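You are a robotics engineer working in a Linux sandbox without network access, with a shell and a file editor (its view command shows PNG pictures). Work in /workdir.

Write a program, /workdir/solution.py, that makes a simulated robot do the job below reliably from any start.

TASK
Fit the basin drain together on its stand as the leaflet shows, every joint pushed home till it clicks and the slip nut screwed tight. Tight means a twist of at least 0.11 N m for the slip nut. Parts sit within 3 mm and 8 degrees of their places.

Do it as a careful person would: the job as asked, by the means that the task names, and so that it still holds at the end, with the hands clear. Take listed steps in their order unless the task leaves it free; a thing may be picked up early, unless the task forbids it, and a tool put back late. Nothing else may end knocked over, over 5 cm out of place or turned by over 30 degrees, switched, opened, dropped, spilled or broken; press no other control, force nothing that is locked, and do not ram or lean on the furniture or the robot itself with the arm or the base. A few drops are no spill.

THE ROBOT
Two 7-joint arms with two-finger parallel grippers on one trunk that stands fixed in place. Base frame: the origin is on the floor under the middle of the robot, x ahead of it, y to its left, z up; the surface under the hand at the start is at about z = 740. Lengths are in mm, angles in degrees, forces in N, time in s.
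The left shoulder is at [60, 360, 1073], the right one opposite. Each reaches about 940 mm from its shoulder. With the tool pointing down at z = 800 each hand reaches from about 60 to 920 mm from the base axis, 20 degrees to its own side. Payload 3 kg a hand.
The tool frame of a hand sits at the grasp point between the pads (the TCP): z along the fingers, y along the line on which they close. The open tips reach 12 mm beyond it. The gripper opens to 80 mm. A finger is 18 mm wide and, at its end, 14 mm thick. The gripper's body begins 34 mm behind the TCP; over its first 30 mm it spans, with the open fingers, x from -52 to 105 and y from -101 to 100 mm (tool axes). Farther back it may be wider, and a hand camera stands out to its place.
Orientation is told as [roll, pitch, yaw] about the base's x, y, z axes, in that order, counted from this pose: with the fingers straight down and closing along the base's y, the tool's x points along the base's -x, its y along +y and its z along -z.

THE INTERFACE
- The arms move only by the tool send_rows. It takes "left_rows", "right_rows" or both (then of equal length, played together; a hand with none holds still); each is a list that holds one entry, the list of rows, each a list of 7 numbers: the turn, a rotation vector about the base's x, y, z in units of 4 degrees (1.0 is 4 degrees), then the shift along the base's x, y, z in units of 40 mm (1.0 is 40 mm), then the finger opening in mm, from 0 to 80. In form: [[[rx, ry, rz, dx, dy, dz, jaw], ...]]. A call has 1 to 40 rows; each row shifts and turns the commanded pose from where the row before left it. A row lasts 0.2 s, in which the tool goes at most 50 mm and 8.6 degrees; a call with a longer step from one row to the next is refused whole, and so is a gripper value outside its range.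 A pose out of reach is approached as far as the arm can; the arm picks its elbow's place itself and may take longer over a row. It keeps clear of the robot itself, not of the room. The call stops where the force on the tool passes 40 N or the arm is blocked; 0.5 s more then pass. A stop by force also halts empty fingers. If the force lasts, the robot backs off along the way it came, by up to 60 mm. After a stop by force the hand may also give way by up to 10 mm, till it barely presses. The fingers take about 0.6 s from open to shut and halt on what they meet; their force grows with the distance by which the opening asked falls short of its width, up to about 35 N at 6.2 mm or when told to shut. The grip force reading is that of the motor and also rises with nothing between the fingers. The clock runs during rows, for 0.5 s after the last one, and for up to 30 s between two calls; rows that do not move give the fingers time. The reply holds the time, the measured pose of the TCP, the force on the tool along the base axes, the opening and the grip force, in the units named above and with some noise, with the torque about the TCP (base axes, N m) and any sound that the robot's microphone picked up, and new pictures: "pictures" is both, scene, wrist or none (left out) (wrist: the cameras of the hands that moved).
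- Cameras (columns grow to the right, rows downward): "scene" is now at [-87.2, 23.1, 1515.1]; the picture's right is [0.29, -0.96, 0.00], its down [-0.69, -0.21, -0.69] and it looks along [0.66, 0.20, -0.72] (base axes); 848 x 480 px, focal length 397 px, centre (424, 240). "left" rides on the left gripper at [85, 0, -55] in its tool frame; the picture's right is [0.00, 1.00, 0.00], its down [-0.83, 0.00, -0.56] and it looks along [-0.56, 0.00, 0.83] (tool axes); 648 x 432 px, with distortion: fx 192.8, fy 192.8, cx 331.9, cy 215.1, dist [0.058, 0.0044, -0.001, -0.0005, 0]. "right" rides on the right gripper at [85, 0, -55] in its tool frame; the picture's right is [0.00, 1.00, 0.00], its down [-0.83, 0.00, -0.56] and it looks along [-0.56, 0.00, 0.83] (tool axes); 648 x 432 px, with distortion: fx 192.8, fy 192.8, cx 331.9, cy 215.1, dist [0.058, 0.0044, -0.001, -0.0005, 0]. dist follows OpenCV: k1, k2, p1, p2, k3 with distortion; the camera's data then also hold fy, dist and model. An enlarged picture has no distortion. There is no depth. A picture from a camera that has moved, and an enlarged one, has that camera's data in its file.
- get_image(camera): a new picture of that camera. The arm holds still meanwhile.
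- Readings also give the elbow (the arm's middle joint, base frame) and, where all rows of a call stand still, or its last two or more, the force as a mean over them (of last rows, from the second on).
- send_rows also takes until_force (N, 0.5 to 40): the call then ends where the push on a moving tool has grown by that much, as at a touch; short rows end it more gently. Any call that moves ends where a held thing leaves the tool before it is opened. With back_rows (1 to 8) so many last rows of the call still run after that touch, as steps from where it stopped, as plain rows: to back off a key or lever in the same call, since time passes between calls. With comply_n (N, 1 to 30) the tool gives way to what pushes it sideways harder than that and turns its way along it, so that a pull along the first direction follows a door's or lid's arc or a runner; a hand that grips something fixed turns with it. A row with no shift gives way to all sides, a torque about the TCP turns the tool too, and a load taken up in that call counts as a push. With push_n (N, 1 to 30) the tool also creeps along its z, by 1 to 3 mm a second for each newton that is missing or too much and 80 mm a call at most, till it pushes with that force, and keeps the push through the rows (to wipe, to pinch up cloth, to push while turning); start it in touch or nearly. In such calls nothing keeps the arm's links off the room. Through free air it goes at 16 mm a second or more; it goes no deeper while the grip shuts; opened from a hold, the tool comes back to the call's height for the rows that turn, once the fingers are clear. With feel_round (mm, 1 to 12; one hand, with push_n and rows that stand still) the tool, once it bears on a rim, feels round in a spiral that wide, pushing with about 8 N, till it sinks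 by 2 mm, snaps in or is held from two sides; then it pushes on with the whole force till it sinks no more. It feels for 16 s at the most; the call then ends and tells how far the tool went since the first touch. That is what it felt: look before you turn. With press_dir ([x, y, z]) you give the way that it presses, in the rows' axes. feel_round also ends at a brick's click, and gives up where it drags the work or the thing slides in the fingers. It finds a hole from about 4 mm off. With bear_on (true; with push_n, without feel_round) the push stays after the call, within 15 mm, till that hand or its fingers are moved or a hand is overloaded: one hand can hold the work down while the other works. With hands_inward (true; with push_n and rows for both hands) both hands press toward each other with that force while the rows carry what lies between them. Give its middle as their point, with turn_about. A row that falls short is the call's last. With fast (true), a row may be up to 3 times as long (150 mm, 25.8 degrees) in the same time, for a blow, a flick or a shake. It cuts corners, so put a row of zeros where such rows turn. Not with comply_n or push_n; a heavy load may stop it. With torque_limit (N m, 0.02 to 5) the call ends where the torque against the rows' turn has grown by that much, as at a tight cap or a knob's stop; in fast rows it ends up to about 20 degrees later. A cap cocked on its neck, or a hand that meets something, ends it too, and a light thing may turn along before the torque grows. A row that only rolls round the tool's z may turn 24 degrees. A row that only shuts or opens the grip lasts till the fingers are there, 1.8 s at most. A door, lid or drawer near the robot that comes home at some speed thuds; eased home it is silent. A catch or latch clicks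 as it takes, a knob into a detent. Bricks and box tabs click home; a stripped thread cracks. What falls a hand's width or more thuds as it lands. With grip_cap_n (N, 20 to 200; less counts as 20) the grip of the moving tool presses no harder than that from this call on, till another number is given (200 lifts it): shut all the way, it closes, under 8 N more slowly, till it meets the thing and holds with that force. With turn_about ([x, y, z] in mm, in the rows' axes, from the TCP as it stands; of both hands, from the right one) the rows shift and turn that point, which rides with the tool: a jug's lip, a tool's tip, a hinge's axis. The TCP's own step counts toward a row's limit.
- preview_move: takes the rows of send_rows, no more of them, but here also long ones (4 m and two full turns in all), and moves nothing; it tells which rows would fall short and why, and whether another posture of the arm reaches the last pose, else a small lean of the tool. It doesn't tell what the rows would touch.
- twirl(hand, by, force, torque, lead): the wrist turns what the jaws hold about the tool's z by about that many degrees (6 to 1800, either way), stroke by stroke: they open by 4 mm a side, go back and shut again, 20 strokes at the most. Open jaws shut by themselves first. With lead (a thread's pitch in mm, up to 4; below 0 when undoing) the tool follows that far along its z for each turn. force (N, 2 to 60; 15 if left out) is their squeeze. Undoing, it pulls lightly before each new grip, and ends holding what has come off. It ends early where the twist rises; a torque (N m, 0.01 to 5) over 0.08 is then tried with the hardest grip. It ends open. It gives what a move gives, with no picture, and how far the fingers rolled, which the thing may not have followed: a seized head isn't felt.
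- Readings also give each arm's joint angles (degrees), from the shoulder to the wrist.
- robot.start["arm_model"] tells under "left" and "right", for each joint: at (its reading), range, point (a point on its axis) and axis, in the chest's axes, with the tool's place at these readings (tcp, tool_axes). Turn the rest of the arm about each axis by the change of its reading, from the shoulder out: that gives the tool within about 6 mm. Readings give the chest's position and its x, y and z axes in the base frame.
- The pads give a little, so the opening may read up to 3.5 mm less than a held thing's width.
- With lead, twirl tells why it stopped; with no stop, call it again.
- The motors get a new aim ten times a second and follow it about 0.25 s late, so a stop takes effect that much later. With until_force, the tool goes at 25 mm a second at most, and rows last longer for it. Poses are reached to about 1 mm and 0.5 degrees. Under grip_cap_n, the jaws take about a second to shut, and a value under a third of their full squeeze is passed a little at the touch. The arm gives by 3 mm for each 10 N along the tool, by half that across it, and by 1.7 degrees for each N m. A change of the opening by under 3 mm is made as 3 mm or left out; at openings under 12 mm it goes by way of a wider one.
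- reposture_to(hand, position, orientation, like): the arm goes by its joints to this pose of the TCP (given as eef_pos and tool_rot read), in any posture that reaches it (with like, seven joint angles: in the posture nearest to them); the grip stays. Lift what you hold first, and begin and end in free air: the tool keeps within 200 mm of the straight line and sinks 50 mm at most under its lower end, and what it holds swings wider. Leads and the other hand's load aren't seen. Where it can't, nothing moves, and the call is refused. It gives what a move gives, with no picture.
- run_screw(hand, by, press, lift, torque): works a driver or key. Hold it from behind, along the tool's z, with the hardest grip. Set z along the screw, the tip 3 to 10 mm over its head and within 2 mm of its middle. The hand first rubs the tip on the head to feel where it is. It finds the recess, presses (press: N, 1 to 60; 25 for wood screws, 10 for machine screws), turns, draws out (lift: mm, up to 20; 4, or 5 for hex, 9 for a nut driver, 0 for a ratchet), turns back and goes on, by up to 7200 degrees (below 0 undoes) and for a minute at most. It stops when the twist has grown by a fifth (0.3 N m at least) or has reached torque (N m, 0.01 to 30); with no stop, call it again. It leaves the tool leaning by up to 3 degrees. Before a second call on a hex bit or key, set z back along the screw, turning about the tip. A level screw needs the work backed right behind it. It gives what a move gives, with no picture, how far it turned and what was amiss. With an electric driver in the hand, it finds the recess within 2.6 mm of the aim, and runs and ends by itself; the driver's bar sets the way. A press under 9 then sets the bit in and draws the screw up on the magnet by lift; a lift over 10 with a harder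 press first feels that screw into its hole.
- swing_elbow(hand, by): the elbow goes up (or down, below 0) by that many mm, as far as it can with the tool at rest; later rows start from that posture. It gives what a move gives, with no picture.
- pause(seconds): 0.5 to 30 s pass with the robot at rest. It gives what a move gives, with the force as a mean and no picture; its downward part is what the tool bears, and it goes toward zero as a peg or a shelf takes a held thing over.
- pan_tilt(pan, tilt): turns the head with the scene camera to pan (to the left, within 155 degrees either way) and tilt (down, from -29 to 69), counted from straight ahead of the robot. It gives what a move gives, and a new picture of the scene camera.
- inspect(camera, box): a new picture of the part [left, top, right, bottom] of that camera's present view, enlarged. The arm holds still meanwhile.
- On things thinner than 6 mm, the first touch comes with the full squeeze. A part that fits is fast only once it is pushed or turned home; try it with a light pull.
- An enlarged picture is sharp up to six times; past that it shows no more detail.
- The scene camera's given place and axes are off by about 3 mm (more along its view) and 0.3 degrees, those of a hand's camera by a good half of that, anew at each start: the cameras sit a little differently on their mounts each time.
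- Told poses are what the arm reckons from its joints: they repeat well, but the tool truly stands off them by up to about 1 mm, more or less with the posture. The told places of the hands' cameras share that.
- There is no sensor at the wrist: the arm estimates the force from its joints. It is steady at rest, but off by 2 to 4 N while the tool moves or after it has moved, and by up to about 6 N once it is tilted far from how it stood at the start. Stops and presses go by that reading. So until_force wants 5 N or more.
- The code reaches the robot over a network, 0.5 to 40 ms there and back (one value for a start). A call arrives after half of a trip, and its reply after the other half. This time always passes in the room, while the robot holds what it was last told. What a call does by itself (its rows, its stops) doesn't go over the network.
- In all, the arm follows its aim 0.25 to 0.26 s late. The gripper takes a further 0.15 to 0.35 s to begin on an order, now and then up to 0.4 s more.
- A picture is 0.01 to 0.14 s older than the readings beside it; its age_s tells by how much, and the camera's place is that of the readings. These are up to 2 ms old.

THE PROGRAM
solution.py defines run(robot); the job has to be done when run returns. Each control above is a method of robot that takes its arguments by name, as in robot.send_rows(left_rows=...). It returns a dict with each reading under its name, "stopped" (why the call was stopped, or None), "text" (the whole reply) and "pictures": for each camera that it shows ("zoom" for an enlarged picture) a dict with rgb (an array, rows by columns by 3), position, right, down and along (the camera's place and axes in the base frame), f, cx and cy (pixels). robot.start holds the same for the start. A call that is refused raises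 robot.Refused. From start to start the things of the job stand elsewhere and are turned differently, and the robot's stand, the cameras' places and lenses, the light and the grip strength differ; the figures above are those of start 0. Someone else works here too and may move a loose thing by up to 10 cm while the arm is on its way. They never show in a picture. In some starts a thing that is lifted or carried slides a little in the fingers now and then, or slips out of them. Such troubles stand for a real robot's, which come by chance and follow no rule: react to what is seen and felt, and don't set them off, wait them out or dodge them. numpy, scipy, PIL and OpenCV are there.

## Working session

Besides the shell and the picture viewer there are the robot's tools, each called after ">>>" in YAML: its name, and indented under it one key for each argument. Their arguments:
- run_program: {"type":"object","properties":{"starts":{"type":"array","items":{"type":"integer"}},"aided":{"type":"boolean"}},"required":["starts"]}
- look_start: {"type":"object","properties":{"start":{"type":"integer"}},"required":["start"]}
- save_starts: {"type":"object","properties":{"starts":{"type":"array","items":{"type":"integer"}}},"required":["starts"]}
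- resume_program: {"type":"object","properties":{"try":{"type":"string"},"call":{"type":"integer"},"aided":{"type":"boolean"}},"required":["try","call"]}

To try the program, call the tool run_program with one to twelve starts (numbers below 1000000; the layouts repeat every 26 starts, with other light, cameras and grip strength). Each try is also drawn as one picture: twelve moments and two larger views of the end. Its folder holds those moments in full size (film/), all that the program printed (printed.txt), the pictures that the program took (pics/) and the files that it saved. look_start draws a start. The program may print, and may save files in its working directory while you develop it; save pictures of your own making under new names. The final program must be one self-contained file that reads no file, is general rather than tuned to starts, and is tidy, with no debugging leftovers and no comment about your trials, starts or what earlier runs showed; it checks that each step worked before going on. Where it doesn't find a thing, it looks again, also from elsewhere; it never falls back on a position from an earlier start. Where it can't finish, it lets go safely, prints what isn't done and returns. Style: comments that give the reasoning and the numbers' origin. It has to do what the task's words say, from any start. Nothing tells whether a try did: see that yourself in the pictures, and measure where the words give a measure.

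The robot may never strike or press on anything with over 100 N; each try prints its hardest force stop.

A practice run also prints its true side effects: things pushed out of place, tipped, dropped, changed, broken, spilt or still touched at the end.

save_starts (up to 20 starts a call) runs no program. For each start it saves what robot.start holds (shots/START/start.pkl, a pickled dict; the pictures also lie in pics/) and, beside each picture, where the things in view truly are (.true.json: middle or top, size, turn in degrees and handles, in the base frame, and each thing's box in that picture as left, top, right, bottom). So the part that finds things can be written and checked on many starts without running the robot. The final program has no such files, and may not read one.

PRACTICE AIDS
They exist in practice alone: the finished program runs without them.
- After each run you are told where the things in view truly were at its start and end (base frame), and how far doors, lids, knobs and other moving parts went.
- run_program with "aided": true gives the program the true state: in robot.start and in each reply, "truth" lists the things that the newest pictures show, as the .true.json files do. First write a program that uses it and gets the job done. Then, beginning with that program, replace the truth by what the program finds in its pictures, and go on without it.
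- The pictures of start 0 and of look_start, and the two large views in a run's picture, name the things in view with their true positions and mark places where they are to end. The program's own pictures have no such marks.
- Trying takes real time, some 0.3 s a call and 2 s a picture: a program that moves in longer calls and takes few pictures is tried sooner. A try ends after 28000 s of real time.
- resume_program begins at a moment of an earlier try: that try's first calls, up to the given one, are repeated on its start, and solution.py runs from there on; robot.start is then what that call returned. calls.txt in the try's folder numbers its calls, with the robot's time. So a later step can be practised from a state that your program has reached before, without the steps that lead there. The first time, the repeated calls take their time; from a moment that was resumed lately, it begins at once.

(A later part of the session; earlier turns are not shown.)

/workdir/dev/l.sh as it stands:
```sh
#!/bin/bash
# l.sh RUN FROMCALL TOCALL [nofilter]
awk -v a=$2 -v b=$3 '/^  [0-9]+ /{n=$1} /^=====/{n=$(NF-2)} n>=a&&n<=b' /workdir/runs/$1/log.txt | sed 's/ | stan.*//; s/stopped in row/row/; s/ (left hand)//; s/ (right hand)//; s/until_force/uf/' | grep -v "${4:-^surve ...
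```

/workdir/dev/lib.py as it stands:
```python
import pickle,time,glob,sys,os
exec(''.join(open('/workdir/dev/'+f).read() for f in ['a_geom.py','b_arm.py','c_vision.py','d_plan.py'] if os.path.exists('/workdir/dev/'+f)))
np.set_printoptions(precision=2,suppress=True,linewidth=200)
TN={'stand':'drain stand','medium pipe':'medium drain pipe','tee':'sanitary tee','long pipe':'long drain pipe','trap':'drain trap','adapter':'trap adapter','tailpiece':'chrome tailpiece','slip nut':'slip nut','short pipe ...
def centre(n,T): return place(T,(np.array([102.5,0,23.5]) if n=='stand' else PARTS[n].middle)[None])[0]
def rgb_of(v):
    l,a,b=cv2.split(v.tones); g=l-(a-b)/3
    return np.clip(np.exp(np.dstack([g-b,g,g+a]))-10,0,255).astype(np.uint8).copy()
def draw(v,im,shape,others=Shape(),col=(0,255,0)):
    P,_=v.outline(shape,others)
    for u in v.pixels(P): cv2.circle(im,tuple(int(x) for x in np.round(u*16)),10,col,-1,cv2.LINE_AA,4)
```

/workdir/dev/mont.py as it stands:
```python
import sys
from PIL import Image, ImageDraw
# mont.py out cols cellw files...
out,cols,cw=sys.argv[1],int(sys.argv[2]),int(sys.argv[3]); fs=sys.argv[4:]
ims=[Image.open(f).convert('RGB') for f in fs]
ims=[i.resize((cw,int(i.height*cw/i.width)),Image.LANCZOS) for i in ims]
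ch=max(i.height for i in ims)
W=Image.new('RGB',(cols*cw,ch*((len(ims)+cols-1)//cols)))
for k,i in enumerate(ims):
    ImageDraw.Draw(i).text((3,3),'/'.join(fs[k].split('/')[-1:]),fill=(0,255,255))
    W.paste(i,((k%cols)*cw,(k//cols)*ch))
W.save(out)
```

View /workdir/runs/031_start120/film.png

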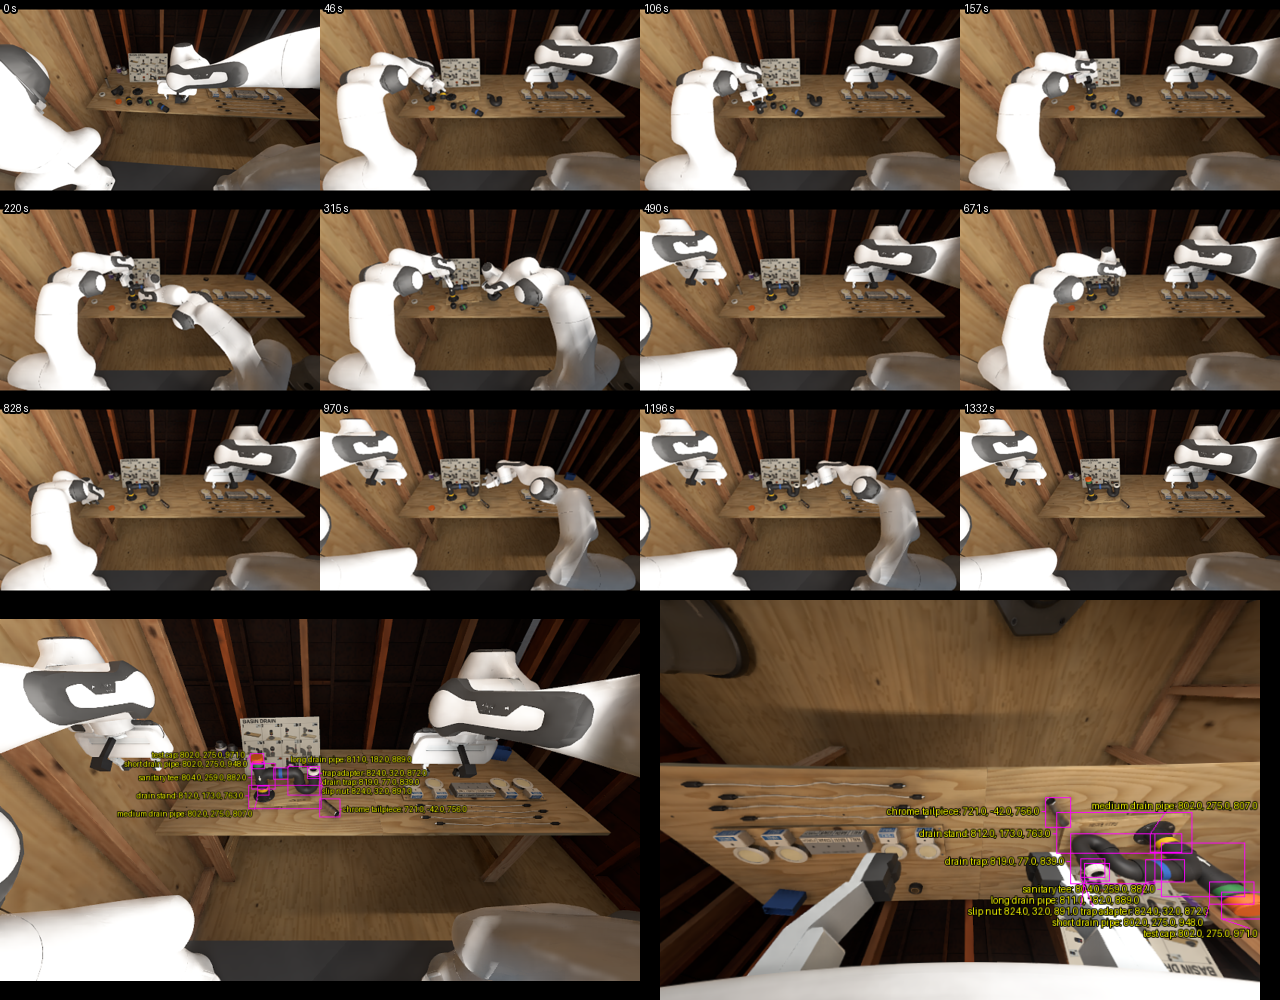

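```bash
cd /workdir/dev; ./l.sh 031_start120 270 312 | grep -v "^ [0-9]* send l t[0-9]* \[" | head -50; echo ...; ./l.sh 031_start120 505 580 | grep -v "^ [0-9]* send l t[0-9]* \[.*w3[0-9.]* $" | head -70; ls ../runs/031_start120/ | grep "v[2345]" | tr '\n' ' '
```

```text
 270 send r t458 [835.9 37.3 919.6] [ 0.2 -45.1 37.7] F [ 1.1 -0.4 -0.6] w39.8 
 271 send r t459 [834.7 37.2 919.3] [ 0.1 -44.4 38.3] F [1.5 0.4 0.2] w39.8 
 272 send r t462 {'uf': 6} [834.8 36.6 913.4] [ 0.1 -44.3 38.4] F [0.9 0. 1. ] w39.8 ['row 12: FORCE'] adap [838, 39, 888] y-92.0 t0
 273 send r t463 {'uf': 20} [834.8 37.5 937.1] [ 0.3 -45. 38.2] F [0.3 0.6 0.2] w39.8 adap [838, 40, 912] y-92.0 t0
hold adapter v274 0.78 best 0.79 n14 moved [-0.8 -0.1 -0.1] [ 0.1 -0. -0.1] [837.1 36.9 913. ] err[-1.9 -3.1 1. ]
 275 send r t465 [836.1 34.3 917.5] [ 0.7 -44.6 37.9] F [-0.1 -1. 1.1] w39.8 
 276 send r t466 [836.3 34.4 919.5] [ 0.3 -45. 38.2] F [-0.3 -0.6 -0.5] w39.8 
 277 send r t466 [835.2 34.2 918.3] [ 0.7 -44.5 37.9] F [0. 0. 0.1] w39.8 
 278 send r t473 {'uf': 6} [834.5 35.2 898.1] [ 0.5 -44.9 38.1] F [ 0.5 -0.5 2.1] w39.8 ['row 30: FORCE'] adap [838, 38, 873] y-92.0 t1
dip adapter off [-0.2 -0.4 0. ] short 1.8
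 279 send r t475 {'push_n': 18} [834.2 35. 897.8] [ 0.3 -45.8 38.2] F [-1. 1.1 17.7] w39.8 adap [838, 37, 873] y-92.0 t1
 280 send r t477 {'push_n': 30} [834. 35.1 896.3] [ -0.3 -46.6 38.9] F [ 1.3 2.4 29.7] w39.8 ['heard: snap'] adap [838, 38, 872] y-92.0 t1
 281 send r t479 {'push_n': 5} [834.1 35.2 896.7] [ 0. -45.2 38.8] F [0.3 0.6 4.3] w39.8 adap [837, 38, 872] y-92.0 t1
 282 send r t480 [834.5 34.2 893.7] [ 0.4 -44.7 38. ] F [ 0.2 -0.5 1.9] w55.9 
 283 send r t481 [806.9 11.5 928.8] [ 0.4 -44.8 37.9] F [ 0.7 -0.2 -0.8] w55.9 
===== tailpiece call 283 cpu 69
search leaflet v287 m0.46 [1029. 206.1 806.8] err 1.2s
plan tailpiece ('left', 'hold', array([-1.3, -0.7, 42.6]), 'z', array([ 0.4, 0.3, -0.9]), 'q', array([-13., 48., -3., 80., -13., 23., 25.]), None) 0.2s
search tailpiece v291 m0.45 [889. 616. 795.3] err[1. 0. 0.3] 0.2s
 293 send l t500 {'uf': 14} [886.9 616. 838.2] [ -0.1 -29.8 30.1] F [-1. 0.1 1.5] w51.9 tail [888, 616, 795] y35.0 t0
hold tailpiece v297 0.47 best 0.57 n10 moved [-7.7 -1.5 1.1] [ 0.2 -5.2 -0.1] [895.5 618.7 837.8] err[ 7.5 2.7 42.8]
hold tailpiece v300 0.57 best 0.65 n14 moved [-9.9 3. 4.8] [-0.1 0.1 0. ] [847.7 33.9 998.2] err[ -40.3 -582.1 203.2]
settle stand v301 e0.53 moved [-4.1 2.6 2.4] [-0. 0.1 0.6] [814.1 176.6 766. ] err[-3.9 -1.4 3. ] yaw-81.5
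settle stand v301 e0.53 moved [-4.1 -0.4 2.4] [-0. 0.1 0.6] [814.1 176.6 766. ] err[-3.9 -1.4 3. ] yaw-81.5
settle adapter v301 e0.56 moved [-0.9 -0. -0.8] [ 0.2 2.2 -0. ] [835. 37.5 873.5] err[-2. -0.5 1.5] yaw-81.5
 302 send l t512 {'uf': 20} [ 823.1 41.9 1012.9] [ -0.6 -23.6 -22.2] F [ 0.4 -0.3 2.3] w31.9 tail [888, 616, 795] y35.0 t0
hold tailpiece v303 0.63 best 0.63 n18 moved [-0.3 -0.1 0.2] [ 0.1 0. -0. ] [838.1 37.3 972. ] err[ -49.9 -578.7 177. ]
 305 send l t516 {'uf': 6} [822. 41.4 994.4] [ 0.1 -23.9 -22.5] F [ 1.4 -0.1 3.2] w31.9 ['row 7: FORCE'] tail [888, 616, 795] y35.0 t0
 309 send l t520 {'uf': 6} [821.4 42.1 994.5] [ 0.1 -23.9 -22.5] F [ 1.1 -0.5 2.4] w31.9 ['row 7: FORCE'] tail [818, 44, 951] y-17.0 t6
 312 send l t524 {'uf': 6} [822.7 42.2 994.2] [ -0.1 -23.4 -22.4] F [0.9 1.6 2.4] w31.9 ['row 7: FORCE'] tail [818, 44, 951] y-17.0 t6
...
 506 send l t769 {'uf': 6} [814.2 45. 994.6] [ 0.3 -24.9 -23.1] F [0.7 0.5 3. ] w31.2 ['row 9: FORCE'] tail [815, 45, 951] y-11.0 t1
 509 send l t773 {'uf': 6} [820.5 44.1 994.6] [ 0.3 -24.9 -23.1] F [ 0.5 -0.9 3.4] w31.2 ['row 9: FORCE'] tail [821, 44, 951] y-11.0 t1
 513 send l t778 {'uf': 6} [816.3 40.8 994.4] [ -0.1 -24.7 -23. ] F [1. 1.2 4.3] w31.2 ['row 9: FORCE'] tail [816, 40, 951] y-11.0 t1
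TROUBLE 513 the tailpiece found no way in
hold tailpiece v520 0.50 best 0.56 n18 moved [-28.9 4.4 13.8] [-0.1 -0.4 0.1] [785. 520.5 815.8] err[ 51. -14.5 0.8]
hold tailpiece v524 0.53 best 0.59 n10 moved [-15.2 2.5 7.3] [-1. -2.9 0.5] [ 850.7 46.4 1000.3] err[60.7 35.4 1.3]
settle stand v525 e0.47 moved [ 2. -0.6 2.2] [ 0.1 0.2 -0.4] [815.7 175.8 765.5] err[-2.3 -2.2 2.5] yaw-82.0
settle stand v525 e0.47 moved [-1. -0.6 2.2] [ 0.1 0.2 -0.4] [815.7 175.8 765.5] err[-2.3 -2.2 2.5] yaw-82.0
settle adapter v525 e0.33 moved [-1.3 -0.9 0.8] [-0.7 2.8 0. ] [835.4 35.8 874.2] err[-2.6 -2.2 2.2] yaw-82.0
 526 send l t794 {'uf': 20} [ 780.8 2. 1022.1] [ -0.4 -20.8 23.4] F [-0.2 0.2 0.8] w31.0 tail [778, 1, 978] y36.0 t5
hold tailpiece v527 0.60 best 0.60 n10 moved [ 1.2 0. -0.2] [ 0.4 0.7 -0.2] [837.6 35.8 973.2] err[59.6 35.8 -4.8]
 530 send l t806 {'uf': 6} [781.7 1.8 956.3] [ 0.3 -21.7 23.1] F [0.1 0.5 2.8] w31.0 tail [780, 1, 912] y36.0 t4
dip tailpiece off [ 2.1 0.2 -0.1] short -3.8
 531 send l t808 {'push_n': 8} [779.6 2.6 943.1] [ 0.3 -21.6 23.1] F [-0.8 0.4 2.4] w31.0 tail [778, 2, 899] y36.0 t4
 532 send l t810 [779.6 2.5 943.6] [ 0.3 -21.7 23.1] F [-1. 0.4 3.1] w47.1 
 533 send l t811 [762.9 -4.8 989.9] [ 0.3 -21.7 23.1] F [-2.1 0. 2. ] w47.1 
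===== slip nut call 533 cpu 83
search leaflet v537 m0.46 [1026.3 208.8 806.8] err 1.3s
plan slip nut ('left', 'hold', array([-0.5, -0.5, 16.4]), 'z', array([ 0.2, 0.2, -1. ]), 'q', array([-18., 43., -2., 95., -10., 29., 34.]), None) 0.1s
 538 send l t820 [ 449.9 479.8 1169.8] [ 0. 0.1 -0.1] F [ 0.8 -0.4 3.6] w74.1 
search slip nut v541 m0.85 [761.9 634.3 748.5] err[ 0.9 -0.7 0.5] 0.3s
 542 send l t825 [748.8 620.3 824.8] [ 0. -14.9 45. ] F [0.7 0.3 2.2] w74.1 
 543 send l t828 {'uf': 14} [760.8 634.2 756.7] [ 0. -15. 45.] F [-0.1 1.1 3.1] w74.1 slip [761, 635, 748] y-137.0 t0
 544 send l t830 [761.3 634.2 757.2] [ -0.2 -15.2 45.1] F [0.5 0.9 2.7] w52.1 
 545 send l t831 [760.9 634.5 797. ] [ -0.3 -15.2 45.1] F [-1.4 0. 0.9] w42.0 ['row 4: the held thing left the tool'] slip [753, 626, 748] y-155.0 t0
hold slip nut v546 0.14 best 0.22 n18 moved [0. 0. 0.] [0. 0. 0.] [761.5 634.6 788.3] err[ 8.5 8.6 40.3]
TROUBLE 547 the part slipped out of the fingers
search leaflet v551 m0.45 [1029.8 211.3 806.8] err 1.3s
search slip nut v551 m0.86 [753.3 625.7 747.9] err[ 0.3 -0.3 -0.1] 0.5s
plan slip nut ('left', 'hold', array([-0.5, -0.5, 16.4]), 'z', array([ 0.2, 0.2, -1. ]), 'q', array([-18., 42., -2., 97., -10., 28., 34.]), None) 0.1s
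 552 send l t841 [ 449.5 479.9 1170. ] [0. 0.1 0.2] F [ 0.1 -0.1 3.1] w73.5 
search slip nut v555 m0.85 [753.6 625.5 748.5] err[ 0.6 -0.5 0.5] 0.3s
 556 send l t846 [740.5 612.1 825.7] [ -0.2 -15.3 45.4] F [-2. -1.6 1.7] w73.5 
 557 send l t849 {'uf': 14} [752.7 625.1 756.8] [ -0.1 -15.2 44.8] F [0. 1.4 1.2] w73.5 slip [753, 626, 748] y-155.0 t0
 558 send l t851 [752.8 624.8 756.7] [ 0.1 -15. 44.8] F [1. 1.6 1. ] w51.5 
 559 send l t852 [752.7 624.7 796.2] [ 0.2 -14.9 44.8] F [ 0.5 -0.1 2.2] w51.5 
hold slip nut v560 0.75 best 0.75 n10 moved [-0.2 -0.9 -1.8] [ 0. 0.2 -0. ] [753.9 624.6 789.8] err[-0.1 -1.4 1.8]
hold slip nut v564 0.76 best 0.76 n10 moved [ 0.8 -0.7 -0.3] [ 0.1 -0.2 -0. ] [ 835.3 36.2 1009. ] err[-1.7 -0.8 2. ]
settle stand v565 e0.48 moved [-1.6 0.5 2.7] [0. 0.1 0.4] [814.9 176.5 766.2] err[-3.1 -1.5 3.2] yaw-81.6
settle stand v565 e0.48 moved [-1.6 0.5 2.7] [0. 0.1 0.4] [814.9 176.5 766.2] err[-3.1 -1.5 3.2] yaw-81.6
settle tailpiece v565 e0.21 moved [-0.5 0.1 0.1] [ 0.3 0.7 -0. ] [835.2 37.6 912.8] err[114.2 79.6 156.8] yaw-81.6
 566 send l t861 {'uf': 20} [836. 38.6 991.6] [ 0. -14.6 -22.1] F [ 1.6 -1.2 2.3] w51.5 slip [837, 38, 983] y138.0 t0
hold slip nut v567 0.75 best 0.75 n10 moved [-0.1 0.1 0.1] [ 0. 0. -0.] [835.5 37.1 985.3] err[-1.5 -0.9 2.3]
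 568 send l t863 [836.4 38.9 973.2] [ 0.2 -15. -22.2] F [-0.9 1.8 2.8] w51.5 
 569 send l t870 {'uf': 6} [836.9 38.8 944.3] [ 0.2 -15. -22.2] F [-0.6 0.8 2. ] w51.5 slip [838, 38, 936] y138.0 t0
dip slip nut off [ 0.6 -0. -0. ] short -2.8
 570 send l t872 [836.9 38.8 944.3] [ 0.2 -15. -22.2] F [-0.3 1. 1.9] w67.3 
 571 send l t873 [825. 44.1 991.6] [ 0.2 -15. -22.2] F [-0.7 0. 2.1] w67.3 
===== tighten call 571 cpu 92
search leaflet v575 m0.45 [1030.2 211.1 806.8] err 1.3s
strokes ('right', 45, array([ 0.1, 0.9, -0.4]), array([ 8., 56., 9., 65., 71., 57., 68.])) 2.1s
 578 send r t887 [825.3 -42.9 940.1] [ 0.1 66.1 -97.4] F [-2.5 -0.6 1.3] w71.7 
settle stand v579 e0.56 moved [-0.5 -1.1 -1.2] [-0. 0.1 -0.1] [814.1 175.4 762.3] err[-3.9 -2.6 -0.7] yaw-81.7
settle stand v579 e0.56 moved [-0.5 1.9 -1.3] [-0. 0.1 -0.1] [814.1 175.4 762.3] err[-3.9 -2.6 -0.7] yaw-81.7
settle slip nut v579 e0.76 moved [ 0.2 -0.1 0.5] [-0.1 0.1 0. ] [834.8 36.3 897.2] err[-3.2 -1.7 -0.8] yaw-81.7
settle slip nut v579 e0.76 moved [ 0.2 -0.1 3.7] [-0.1 0.1 0. ] [834.9 36.3 897.1] err[-3.1 -1.7 -0.9] yaw-81.7
settle slip nut v579 e0.76 moved [ 0.2 -0. 6.9] [-0.1 0.1 0. ] [834.9 36.4 897.1] err[-3.1 -1.6 -0.9] yaw-81.7
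nut down -0.5
 580 send r t888 [826. -30.9 934.8] [ 0.2 66.1 -97.4] F [-2.1 -0.9 0.8] w71.7 
v208.jpg v242.jpg v246.jpg v251.jpg v255.jpg v256.jpg v258.jpg v274.jpg v287.jpg v291.jpg v297.jpg v300.jpg v301.jpg v303.jpg v319.jpg v337.jpg v353.jpg v365.jpg v381.jpg v406.jpg v410.jpg v411.jpg v413.jpg v415.jpg v434.jpg v450.jpg v465.jpg v483.jpg v499.jpg v520.jpg v524.jpg v525.jpg v527.jpg v537.jpg v541.jpg v546.jpg v551.jpg v555.jpg v560.jpg v564.jpg v565.jpg v567.jpg v575.jpg v579.jpg 
```

```bash
cd /workdir/dev; R=../runs/031_start120; python3 mont.py m.png 3 430 $R/v291.jpg $R/v297.jpg $R/v300.jpg $R/v303.jpg $R/v406.jpg $R/v413.jpg $R/v520.jpg $R/v524.jpg $R/v527.jpg; cat c_vision.py
```

```text
# ----------------------------------------------------------------------------------------- seeing

TONE_WEIGHTS = np.float32([0.5, 0.6, 0.8])  # brightness counts least at an edge, as shadows have edges too
FAINT = 0.06  # the wood's grain changes the tones by some 0.02 a pixel, the edges of parts by 0.1 and more


def ramp(x, zero, one):
    return np.clip((x - zero) / (one - zero), 0, 1)


class View:
    """One enlarged picture, or several from one place put side by side.  screen is what of the robot hides things."""

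    def __init__(self, pictures, screen=Shape()):
        first = pictures[0]
        self.screen = screen
        self.eye, self.f = np.array(first['position'], float), float(first['f'])
        self.axes = np.array([first['right'], first['down'], first['along']], float)
        spans = np.array([(np.array([[0, 0], p['rgb'].shape[1::-1]]) - [p['cx'], p['cy']]) * self.f / p['f'] for p in pictures])
        low, high = spans[:, 0].min(0), spans[:, 1].max(0)
        self.centre, self.size = -low - 0.5, np.round(high - low).astype(int)  # cx and cy count from a pixel's corner
        rgb = np.zeros((*self.size[::-1], 3), np.float32)
        for p, (corner, _) in zip(pictures, spans):
            k = self.f / p['f']
            warp = np.hstack([k * np.eye(2), (corner - low + (k - 1) / 2)[:, None]])
            tile = cv2.warpAffine(p['rgb'].astype(np.float32), warp, tuple(self.size), borderMode=cv2.BORDER_REPLICATE)
            left = max(0, int(corner[0] - low[0]))
            rgb[:, left:] = tile[:, left:]
        # Logarithms of brightness, red over green and green over blue: shade changes only the first.
        logs = np.log(cv2.GaussianBlur(rgb, (0, 0), 0.9) + 10)
        self.tones = np.dstack([logs.mean(2), logs[..., 0] - logs[..., 1], logs[..., 1] - logs[..., 2]])
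        self.colours = {}

    def colour(self, name):
        """How surely each pixel has that colour.  All is told against the bench's wood, which takes out the cast."""
        if not self.colours:
            light, red, yellow = cv2.split(cv2.GaussianBlur(self.tones, (0, 0), 1.2))
            wood = (abs(red - 0.25) < 0.18) & (abs(yellow - 0.42) < 0.2)
            wood[0, 0] = True
            red, yellow = red - np.median(red[wood]), yellow - np.median(yellow[wood])
            share = wood.astype(np.float32) + 1e-3
            light = light - cv2.blur(light * share, (301, 301)) / cv2.blur(share, (301, 301))
            grey = ramp(yellow, -0.07, -0.19)
            self.colours = {
                'grey': grey, 'white': grey * ramp(light, 0.0, 0.2),
                'black': np.maximum(grey * ramp(light, 0.3, 0.0), ramp(light, -0.9, -1.3)),
                'chrome': ramp(yellow, -0.03, -0.14) * ramp(light, 0.4, 0.2),
                'orange': ramp(red, 0.25, 0.4) * ramp(yellow, 0.15, 0.35),
                'yellow': ramp(yellow, 0.2, 0.4) * ramp(red, 0.28, 0.15), 'blue': ramp(yellow, -0.5, -0.7),
                'green': ramp(red, -0.3, -0.5) * ramp(yellow, -0.3, -0.15)}
        return self.colours[name]

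    def creases(self, p):
        """The edges, smeared by 2 mm at the point p, as the cosine and sine of twice their direction; up to 1 long."""
        blur = 2.2 / self.grain(p)
        dx, dy = (cv2.Sobel(self.tones, cv2.CV_32F, *order, scale=0.25) * TONE_WEIGHTS for order in ((1, 0), (0, 1)))
        xx, yy, xy = (dx * dx).sum(2), (dy * dy).sum(2), (dx * dy).sum(2)
        pairs = blur * cv2.GaussianBlur(np.dstack([xx - yy, 2 * xy]) / (xx + yy + FAINT ** 2)[..., None], (0, 0), blur)
        return self.blank(pairs / np.maximum(norm(pairs, axis=2, keepdims=True), 1), Shape())

    def along_creases(self, creases, P, across, steps):
        """How well an outline runs along the creases, when shifted by each of the steps."""
        u, v = unit(self.pixels(P + across) - self.pixels(P)).T
        return (self.read(creases, P + steps[:, None]) * np.stack([u * u - v * v, 2 * u * v], 1)).sum(2).mean(1)

    def pixels(self, P):
        q = (P - self.eye) @ self.axes.T
        return self.centre + self.f * q[..., :2] / np.maximum(q[..., 2:], 1.0)

    def read(self, image, P):
        """The image at the points P (n x m x 3); zero outside it."""
        return cv2.remap(image, self.pixels(P).astype(np.float32), None, cv2.INTER_LINEAR)

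    def grain(self, p):
        """The mm that one pixel spans at the point p."""
        return norm(p - self.eye) / self.f

    def blank(self, image, shape):
        """A copy of the image with zeros on the robot and on the shape's cylinders (its boxes are only backdrop)."""
        image = image.astype(np.float32)
        for hull in shape.hulls()[:len(shape.rods)] + self.screen.hulls():
            if ((hull - self.eye) @ self.axes[2]).min() > 5:
                cv2.fillConvexPoly(image, cv2.convexHull(np.round(self.pixels(hull)).astype(np.int32)), 0.0)
        return image

    def outline(self, shape, others):
        """What this view shows of the shape's outline."""
        P, across = shape.outline(self.eye)
        uv = self.pixels(P)
        seen = ((uv > 5) & (uv < self.size - 6)).all(1) & ~(others + self.screen).hides(P, self.eye)
        return P[seen], across[seen]

    def edges(self, P, across, blur):
        """For each outline point, how far across it the picture has an edge (within about blur mm), and how surely."""
        step = self.grain(P.mean(0))
        s = step * np.arange(-(n := int(2.5 * blur / step) + 4), n + 1)
        line = P[:, None] + s[:, None] * across[:, None]
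        along = 1.5 * step * np.cross(across, unit(P - self.eye))[:, None]
        tones = sum(self.read(self.tones, line + k * along) for k in (-1, 0, 1)) / 3
        slope = norm((tones[:, 2:] - tones[:, :-2]) * TONE_WEIGHTS, axis=2)
        before, peak, after = slope[:, :-2], slope[:, 1:-1], slope[:, 2:]
        where = s[2:-2] + step * np.clip(0.5 * (after - before) / np.maximum(2 * peak - before - after, 1e-6), -0.5, 0.5)
        weight = (peak > before) * (peak >= after) * peak ** 2 / (peak ** 2 + FAINT ** 2) * np.exp(-0.5 * (where / blur) ** 2)
        return (weight * where).sum(1) / (weight.sum(1) + 1e-9), weight.max(1)


def settle(view, shape, T, play, others, reach, axes=np.eye(3), pivot=None):
    """Moves the shape from the pose T till its outline lies on the picture's edges, which may be reach mm off.

    play: how far it may well be off T, along and about the axes.  Gives the pose and the share of
    the outline that found an edge.
    """
    pivot = T[:3, 3] if pivot is None else pivot
    stiff, x, found = 1 / np.array(play, float) ** 2, np.zeros(6), T
    fine = max(0.6, 1.1 * view.grain(pivot))
    for blur in [*np.geomspace(max(reach / 2, fine), fine, 9), fine, fine, fine]:
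        P, across = view.outline(shape.at(found), others)
        if len(P) < 25:
            return T, 0.0
        off, sure = view.edges(P, across, blur)
        J = np.hstack([across @ axes, np.radians(np.cross(P - pivot - axes @ x[:3], across) @ axes)])
        # Each point counts as if good to 1.5 blurs, as neighbours share their errors.
        weighted = J.T * sure / (1.5 * blur) ** 2
        x += np.linalg.solve(weighted @ J + np.diag(stiff), 1.3 * weighted @ off - stiff * x)
        found = moved(turn(axes @ x[3:], 1, pivot) @ T, axes @ x[:3])
    return found, float(sure.mean())


def probes(view, face, P, across):
    """Points that lie 4 mm inside (+1) and outside (-1) the silhouette in the face's outline, and those signs."""
    pairs = np.stack([P - 4 * across, P + 4 * across])
    inside = face.hides(2 * pairs.reshape(-1, 3) - view.eye, view.eye).reshape(2, -1)
    rim = inside[0] != inside[1]
    return pairs[:, rim].reshape(-1, 3), np.where(inside[:, rim].ravel(), 1.0, -1.0)


def tint(view, part):
    """+1 where the picture has the part's colours, -1 where not.  Pipes are black with a coloured band."""
    colour = view.colour(part.colour)
    if part.colour in ('yellow', 'blue', 'green'):
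        colour = np.maximum(colour, view.colour('black'))
    return 2 * colour - 1


def merit(view, part, T, others, edges):
    """How well the part at T explains the picture, up to 1: by its edges and by the colours along its silhouette.

    Up to 40 % of it may be hidden without loss.
    """
    face = part.face.at(T)
    outline = face.outline(view.eye)
    P, signs = probes(view, face, *outline)
    if not len(P):
        return 0.0
    # Colours count where nothing else shows, both inside and outside.
    shown = view.read(view.blank(np.ones(view.size[::-1]), others), P.reshape(2, -1, 3)).min(0)
    agrees = (view.read(tint(view, part), P.reshape(2, -1, 3)) * signs.reshape(2, -1)).mean(0)
    in_sight = len(view.outline(face, others)[0]) / len(outline[0])
    return float(edges * min(in_sight / 0.6, 1) + shown @ agrees / max(shown.sum(), 0.6 * len(shown))) / 2


# A thing on the bench keeps its height and stays level, but for the errors of the camera's place.
ON_BENCH = (15, 15, 0.5, 0.2, 0.2, 15)
LEANING = (15, 15, 10, 10, 10, 15)


def confirm(view, part, T, others, reach=6.0):
    """The part's pose near T, and its merit."""
    def fit(play, reach, doubt):
        found, edges = settle(view, part.shape, T, play, others, reach, pivot=place(T, part.middle[None])[0])
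        if (others.distance(place(found, part.skin)) < -5).mean() > 0.2:  # it can't be inside something else
            return found, 0.0
        return found, merit(view, part, found, others, edges) - doubt

    fits = [fit(ON_BENCH, reach, 0.0)]
    if part.holds and others.distance(place(T, part.skin)).min() < 3:  # a part that fell may lean on what it touches
        fits.append(fit(LEANING, 12.0, 0.05))
    return max(fits, key=lambda found: found[1])


def search(view, part, others, area, expected=None):
    """Looks for the part lying any way with its middle in the area (x, y, x, y); gives its best pose and merit.

    It is favoured to lie as expected, since the tee looks much the same upside down.
    """
    grid = np.mgrid[area[0]:area[2]:5.0, area[1]:area[3]:5.0, 0:1].reshape(3, -1).T
    centre = grid.mean(0) + (BENCH_Z + 25) * EZ
    if part.holds:  # where the stand's board is, it would lie on that
        grid[:, 2] = 20 * (others.distance(grid + (BENCH_Z + 10) * EZ) < 0)
    colour, agrees = view.blank(view.colour(part.colour), others), view.blank(tint(view, part), others)
    creases = view.creases(centre)

    def favour(T):
        return 0.1 if expected is not None and norm(gap(part.nearest(T, expected), expected)[1]) < 20 else 0.0

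    def rough_merits(T, steps):
        """For the part at T shifted by each of the steps; some 80 points of its outline do for that."""
        face = part.face.at(T)
        P, across = face.outline(view.eye)
        P, across = P[::1 + len(P) // 90], across[::1 + len(P) // 90]
        Q, signs = probes(view, face, P, across)
        colours = view.read(agrees, Q + steps[:, None]) @ signs / len(Q) if len(Q) else 0.0
        return (view.along_creases(creases, P, across, steps) + colours) / 2

    patch = np.mgrid[-20:21:10.0, -20:21:10.0, 0:1].reshape(3, -1).T
    guesses = []
    for lies in part.lies(float(np.clip(900 / part.size, 4, 15))):  # no point moves by over 16 mm in a step
        if part is PARTS['leaflet']:  # it faces the robot
            lies = lies[lies[:, 0, 0] > 0.6]
        spots = grid
        if len(grid) > 500 and part.colour != 'chrome':  # only where its colour shows; but chrome mirrors the wood
            spots = grid[view.read(colour, (grid + place(lies[0], part.middle[None]))[None] + patch[:, None]).mean(0) > 0.12]
        # The outline changes slowly with the place, so one serves for a tile a quarter of the distance wide.
        tiles = np.floor(spots[:, :2] / (norm(centre - view.eye) / 4)) @ [1, 1000]
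        for tile in np.unique(tiles):
            here = spots[tiles == tile]
            for T in lies:
                scores = rough_merits(moved(T, here.mean(0)), here - here.mean(0))
                guesses.append((scores.max() + favour(T), moved(T, here[scores.argmax()])))
    guesses.sort(key=lambda guess: -guess[0])
    likely = [T for score, T in guesses[:10] if score > 0.6 * guesses[0][0] > 0] + ([] if expected is None else [expected])
    if part.face is FLANGE:
        likely = [board_heading(view, part, T, others) for T in likely]
    return max((confirm(view, part, T, others) for T in likely), key=lambda found: found[1] + favour(found[0]), default=(None, 0.0))


def board_heading(view, stand, T, others):
    """The stand at T, turned about its flange till the board's edges fit.  The board has the bench's colour."""
    T = settle(view, stand.face, T, ON_BENCH, others, 6.0)[0]

    def support(turned):
        P, across = view.outline(stand.shape.at(turned), others)
        return view.edges(P, across, 2.5)[1].sum() if len(P) else 0.0

    return max((T @ turn(EZ, a) for a in np.arange(0, 360, 1.5)), key=support)


def wall_line(view, others):
    """The y of the studs on the left, which begin 20 mm beyond the bench's edge; no grain runs that way."""
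    def support(y):
        P = np.array([[x, y, BENCH_Z] for x in np.arange(600, 1050, 5.0)])
        return view.edges(P, np.tile(EY, (len(P), 1)), 2.5)[1][~others.hides(P, view.eye)].sum()

    return max(np.arange(560, 950, 2.0), key=support) + 20
```

View /workdir/dev/m.png

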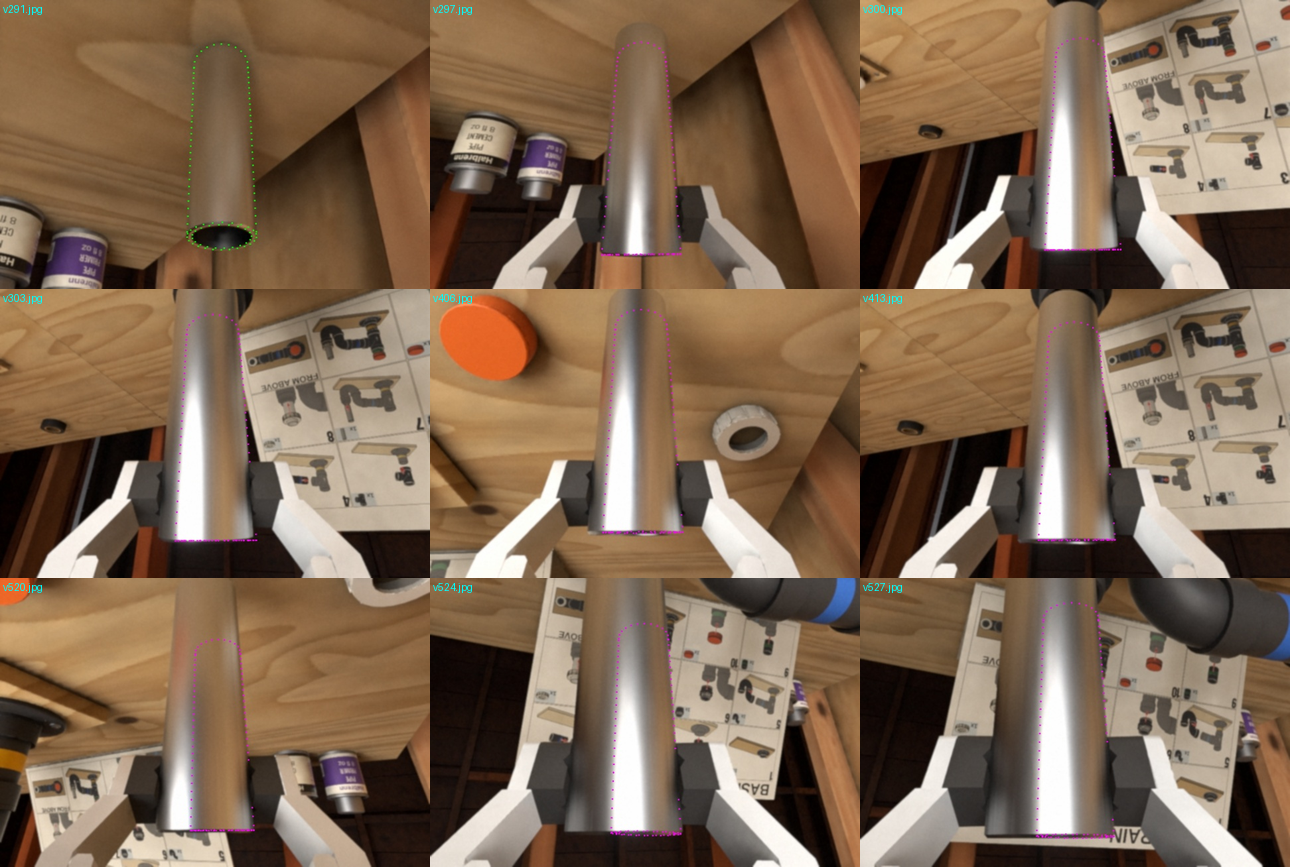

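```bash
cd /workdir/dev
cat rec.py t_hold.py; sed -n 1,344p a_geom.py | sed -n 195,344p
```

```text
from lib import *
import json
from PIL import Image
exec(open('/workdir/dev/e_job.py').read())
_idx={}
def pic(d,n):
    if d not in _idx:
        _idx[d]=dict(zip([int(l.split()[0]) for l in open(d+'/calls.txt') if 'inspect' in l],sorted(glob.glob(d+'/pics/*_zoom.json'),key=lambda f:int(f.split('/')[-1].split('_')[0]))))
    f=_idx[d][n]; p=json.load(open(f)); p['rgb']=np.array(Image.open(f[:-4]+'png').convert('RGB')); return p
class RJob(Job):
    """a job frozen at a record"""
    def __init__(s,d,r):
        s.d,s.r=d,r; s.now=r['now']; s.at=dict(r['at']); s.rough=set(r['rough']); s.mounts=r['mounts']; s.parts=dict(PARTS); s.fitted=dict(r['fitted']); s.bias=np.zeros(3); s.wall=730; s.lost=set(); s.slack=0
        s.parts['stand']=make_stand(s.assembly()); s.load=r['load'] and Load(*r['load']); s.v=None
    def look(s,hand,P,margin):
        if s.v is None: s.v=View([pic(s.d,s.r['n'])],hand_shape(s.width(hand)+1).at(s.tool(hand)))
        return s.v
def records(pat):
    for d in sorted(glob.glob('/workdir/runs/'+pat)):
        if os.path.exists(d+'/records.pkl'):
            for r in pickle.load(open(d+'/records.pkl','rb')): yield d,r
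def holds(pat):
    """see_hold records, each with the hold as picked"""
    first=None
    for d,r in records(pat):
        if r['load'] is None: first=None
        elif r['kind']=='see_hold':
            if first is None or first[0]!=(d,r['load'][1]): first=((d,r['load'][1]),r['load'][2],r['n'])
            yield d,r,first[1],first[2]==r['n']
from rec import *
part=int(sys.argv[1]); pat=os.environ.get('PAT','029*'); rng=np.random.default_rng(part); out=[]; t0=time.time(); seen=set()
for i,(d,r,h,f) in enumerate(holds(pat)):
    if i%2!=part or (d[-2:]=='68' and r['n']>100): continue
    j=RJob(d,r); j.load.hold=h; L=j.load
    j.see_hold()
    s,w=gap(h,L.hold); ref=L.hold; res=[]
    eo=between(unit(place(h,L.part.middle[None])[0]-HAND_CAMERA),h[:3,2]); eo=min(eo,180-eo)
    for ang,sh in((3,2),(8,5),(20,8)):
        L.hold=moved(turn(EY,ang*rng.choice([-1,1]))@ref,unit(rng.normal(size=3)*[1,0,1])*sh)
        try: j.see_hold()
        except Trouble: res.append((99,99)); continue
        a,b=gap(ref,L.part.nearest(L.hold,ref)); res.append((norm(a),norm(b)))
    res=np.array(res); out.append([norm(w),*res[:,1]])
    if norm(w)>2 or (res>[2.5,2]).any(): print(d[-2:],r['n'],L.name[:4],'F' if f else '','eo%.0f'%eo,s.round().astype(int),w.round().astype(int),'|',' '.join('%.0f/%.0f'%tuple(x) for x in res))
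print('pct',np.percentile(out,[50,90],axis=0).round(1).tolist(),len(out),'%.1fs'%((time.time()-t0)/4/len(out)))
            enter = np.maximum(np.maximum((-B - root) / A, np.minimum(t0, t1)), 0)
            leave = np.minimum(np.minimum((-B + root) / A, np.maximum(t0, t1)), 1)
            widest = np.maximum(enter * (A * enter + 2 * B), leave * (A * leave + 2 * B)) + C
            hidden = ((disc > 0) & (enter < leave) & (widest > (self.rods[:, 8] + 0.2) ** 2)).any(1)
        for B, half in self.boxes:
            q, d = (P - B[:3, 3]) @ B[:3, :3], ray @ B[:3, :3] + 1e-9
            t0, t1 = (0.2 - half - q) / d, (half - 0.2 - q) / d
            hidden |= np.maximum(np.minimum(t0, t1).max(1), 0) < np.minimum(np.maximum(t0, t1).min(1), 1)
        return hidden

    def outline(self, eye):
        """The edge points seen from the eye, and at each the direction across its edge and the line of sight."""
        c, a, r = self.limbs[:, :3], self.limbs[:, 3:6], self.limbs[:, 6:]
        w = eye - c
        w = w - a * (w * a).sum(1, keepdims=True)
        k = np.minimum(r / (norm(w, axis=1, keepdims=True) + 1e-9), 1)
        toward, side = k * unit(w), np.sqrt(1 - k * k) * np.cross(a, unit(w))
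        sharp = self.edges[:, :3]
        P = np.vstack([sharp, c + r * (toward + side), c + r * (toward - side)])
        across = np.vstack([unit(np.cross(self.edges[:, 3:], sharp - eye)), toward + side, toward - side])
        seen = ~self.hides(P, eye)
        return P[seen], across[seen]


# ------------------------------------------------------------------------------------------ parts
# All sizes were measured in enlarged pictures of the hands' cameras.

HUB, SOCKET = 28.3, 18.0  # a fitting's outer radius, and how deep a pipe sits in it


class Part:
    """shape, face (what of it bears its colour) and rests (its ways to lie or stand) are in the part's own frame.

    holds: where the pads can take it, as (point, axis, width).  A round part looks the same when
    spun about its z, a reversible one also when turned end for end.
    """

    def __init__(self, shape, colour, holds, rests, is_round=True, reversible=False, face=None):
        self.shape, self.colour, self.holds, self.face = shape, colour, holds, face or shape
        self.is_round, self.reversible = is_round, reversible
        self.skin = self.face.skin()
        self.middle = (self.skin.min(0) + self.skin.max(0)) / 2
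        self.size = float(norm(shape.skin() - self.middle, axis=1).max())
        self.rests = []
        for rest in rests:  # on the bench, with its middle over the origin
            low = min(place(rest, h)[:, 2].min() for h in shape.hulls(48))
            x, y, _ = rest[:3, :3] @ self.middle
            self.rests.append(shift([-x, -y, BENCH_Z - low]) @ rest)

    def nearest(self, T, near):
        """Of the poses in which the part looks as at T, the one that is turned least from near."""
        if not self.is_round:
            return T
        was, now = near[:3, 2], T[:3, 2] * (-1 if self.reversible and T[:3, 2] @ near[:3, 2] < 0 else 1)
        axis = unit(np.cross(was, now) + 1e-9 * near[:3, 0])
        return pose(turn(axis, between(was, now))[:3, :3] @ near[:3, :3], T[:3, 3])

    def lies(self, step):
        """Its rests, each turned about the vertical in steps of that many degrees as far as that makes a difference."""
        out = []
        for rest in self.rests:
            span = step if self.is_round and abs(rest[2, 2]) > 0.9 else 180 if self.reversible else 360
            out.append(np.array([turn(EZ, a) @ rest for a in np.linspace(0, span, round(span / step), endpoint=False)]))
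        return out


UPRIGHT, UPSIDE_DOWN, ON_SIDE, ON_OTHER_SIDE = np.eye(4), turn(EX, 180), turn(EX, 90), turn(EX, -90)
ANY_WAY = [UPRIGHT, UPSIDE_DOWN, ON_SIDE]


def make_pipe(length, colour):
    h = length / 2
    shape = Shape().tube(EZ, -h + 1.2, h - 1.2, 24.0, bore=20.2)
    for side in (-1, 1):  # the band's edge, and the chamfered end
        shape.rings((8 * side, 24.05), (h * side, 22.8), (h * side, 20.2))
    spots = sorted({side * (h - back) for side in (-1, 1) for back in (13, 22, 34) if back < h})
    return Part(shape, colour, [(z * EZ, EZ, 48.0) for z in spots], [UPRIGHT, ON_SIDE], reversible=True)


def make_tee():
    """z runs up the stack and x along the branch, which sweeps down into it, as the leaflet's arrow does."""
    shape = Shape().tube(EZ, -33, 33, 25.5, rims=False).bend(np.array([40.0, 0, -32]), EZ, -EX, 39.2, 90, 24.1)
    shape.tube(EZ, -55, -33, HUB).tube(EZ, 33, 55, HUB).tube(EX, 40, 62, HUB, at=7.2 * EZ)
    shape.ring(-55 * EZ, EZ, 24.6).ring(55 * EZ, EZ, 24.6).ring(np.array([62, 0, 7.2]), EX, 24.6)
    holds = [(z * EZ, EZ, 2 * HUB) for z in (46, 53, -46)] + [(np.array([52, 0, 7.2]), EX, 2 * HUB), (7 * EZ, EZ, 51.0)]
    return Part(shape, 'black', holds, [UPRIGHT, ON_SIDE, ON_OTHER_SIDE, UPSIDE_DOWN, turn(EY, 90)], is_round=False)


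def make_trap():
    """The origin is the middle of the outlet's mouth, x leads into it, z is up when it is fitted."""
    down, up = 49.3 * EX, 117.0 * EX
    shape = Shape().tube(EX, 0, 21.7, HUB).ring(np.zeros(3), EX, 24.6)
    shape.bend(np.array([20.6, 0, -28.7]), EZ, EX, 28.7, 90, 24.2).tube(EZ, -70.2, -28.7, 24.2, at=down, rims=False)
    shape.tube(EZ, -69.5, -55.5, 27.9, at=down).bend(np.array([83.15, 0, -70.2]), -EX, -EZ, 33.85, 180, 24.2)
    shape.tube(EZ, -70.2, -43.8, 24.2, at=up, rims=False).tube(EZ, -43.8, -22.1, HUB, at=up).ring(up - 22.1 * EZ, EZ, 24.6)
    return Part(shape, 'black', [(9 * EX, EX, 2 * HUB)], [ON_OTHER_SIDE, ON_SIDE], is_round=False)


FLANGE = Shape().tube(EZ, 20.5, 26, 51.8).tube(EZ, 26, 47, 28.5).ring(47 * EZ, EZ, 24.3)


def make_stand(fitted=Shape()):
    """The origin lies on the bench under the flange, x runs along the board."""
    board = Shape().box([-70, -65, 0], [275, 65, 20]).lines([-70, -65, 20], [275, -65, 20], [275, 65, 20], [-70, 65, 20])
    for x, y in ((30, 30), (30, -30), (-30, 30), (-30, -30)):  # the washers
        board.ring(np.array([x, y, 27.0]), EZ, 5.3)
    return Part(FLANGE + board + fitted, 'black', [], [UPRIGHT], face=FLANGE)


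def make_leaflet():
    """A 420 x 297 sheet that leans back on an easel; the origin is the middle of its foot.

    It is found by its lower part, as its top is out of the pictures.
    """
    lean = turn(EY, 27)
    sheet = Shape().box([0, -210, 0], [1, 210, 120]).lines([0, -210, 120], [0, -210, 0], [0, 210, 0], [0, 210, 120], shut=False)
    easel = Shape().box([1, -210, 0], [30, 210, 297]).at(lean).box([60, -210, 0], [193, 210, 110])
    return Part(sheet.at(lean) + easel, 'grey', [], [UPRIGHT], is_round=False, face=sheet.at(lean))


def make_adapter():
    """From the bottom up: the ledge on which the tailpiece stops, the spigot, the collar and the thread."""
    shape = Shape().tube(EZ, 0, 6.4, 22.5, rims=False, bore=14.2).rings((0, 14.2), (6.4, 14.2), (6.4, 16.35))
    shape.limbs = shape.limbs[:0]
    shape.tube(EZ, 1.2, 19.7, 24.1, bore=16.4).tube(EZ, 19.7, 31.2, 27.3, bore=16.4)
    shape.tube(EZ, 31.2, 45.5, 21.8, rims=False, bore=16.4).rings((46, 19.8), (46, 17.8), (44.2, 16.35))
    return Part(shape, 'black', [(z * EZ, EZ, 54.6) for z in (29.5, 31.5)] + [(z * EZ, EZ, 42.8) for z in (43.5, 45.5)], ANY_WAY)


def make_cap():
    """It has a seam below its chamfered top."""
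    shape = Shape().tube(EZ, 0, 19.5, 27.6).ring(0 * EZ, EZ, 24.3).ring(16.3 * EZ, EZ, 27.6).ring(20.2 * EZ, EZ, 26.8)
    return Part(shape, 'orange', [(z * EZ, EZ, 55.2) for z in (6, 14)], ANY_WAY)


PARTS = {
    'stand': make_stand(),
    'leaflet': make_leaflet(),
    'medium pipe': make_pipe(76, 'yellow'),
    'tee': make_tee(),
    'long pipe': make_pipe(100, 'blue'),
    'trap': make_trap(),
    'adapter': make_adapter(),
    'tailpiece': Part(Shape().tube(EZ, -55, 55, 16.0, bore=13.7).rings((-55, 13.7), (55, 13.7)), 'chrome',
                      [(z * EZ, EZ, 32.0) for z in (-40, -25, 25, 40)], [UPRIGHT, ON_SIDE], reversible=True),
    'slip nut': Part(Shape().tube(EZ, 0, 15.8, 26.7).ring(15.8 * EZ, EZ, 16.7).ring(0 * EZ, EZ, 21.7), 'white',
                     [(z * EZ, EZ, 54.0) for z in (2.3, 13.5)], ANY_WAY),
    'short pipe': make_pipe(58, 'green'),
    'cap': make_cap(),
}
```

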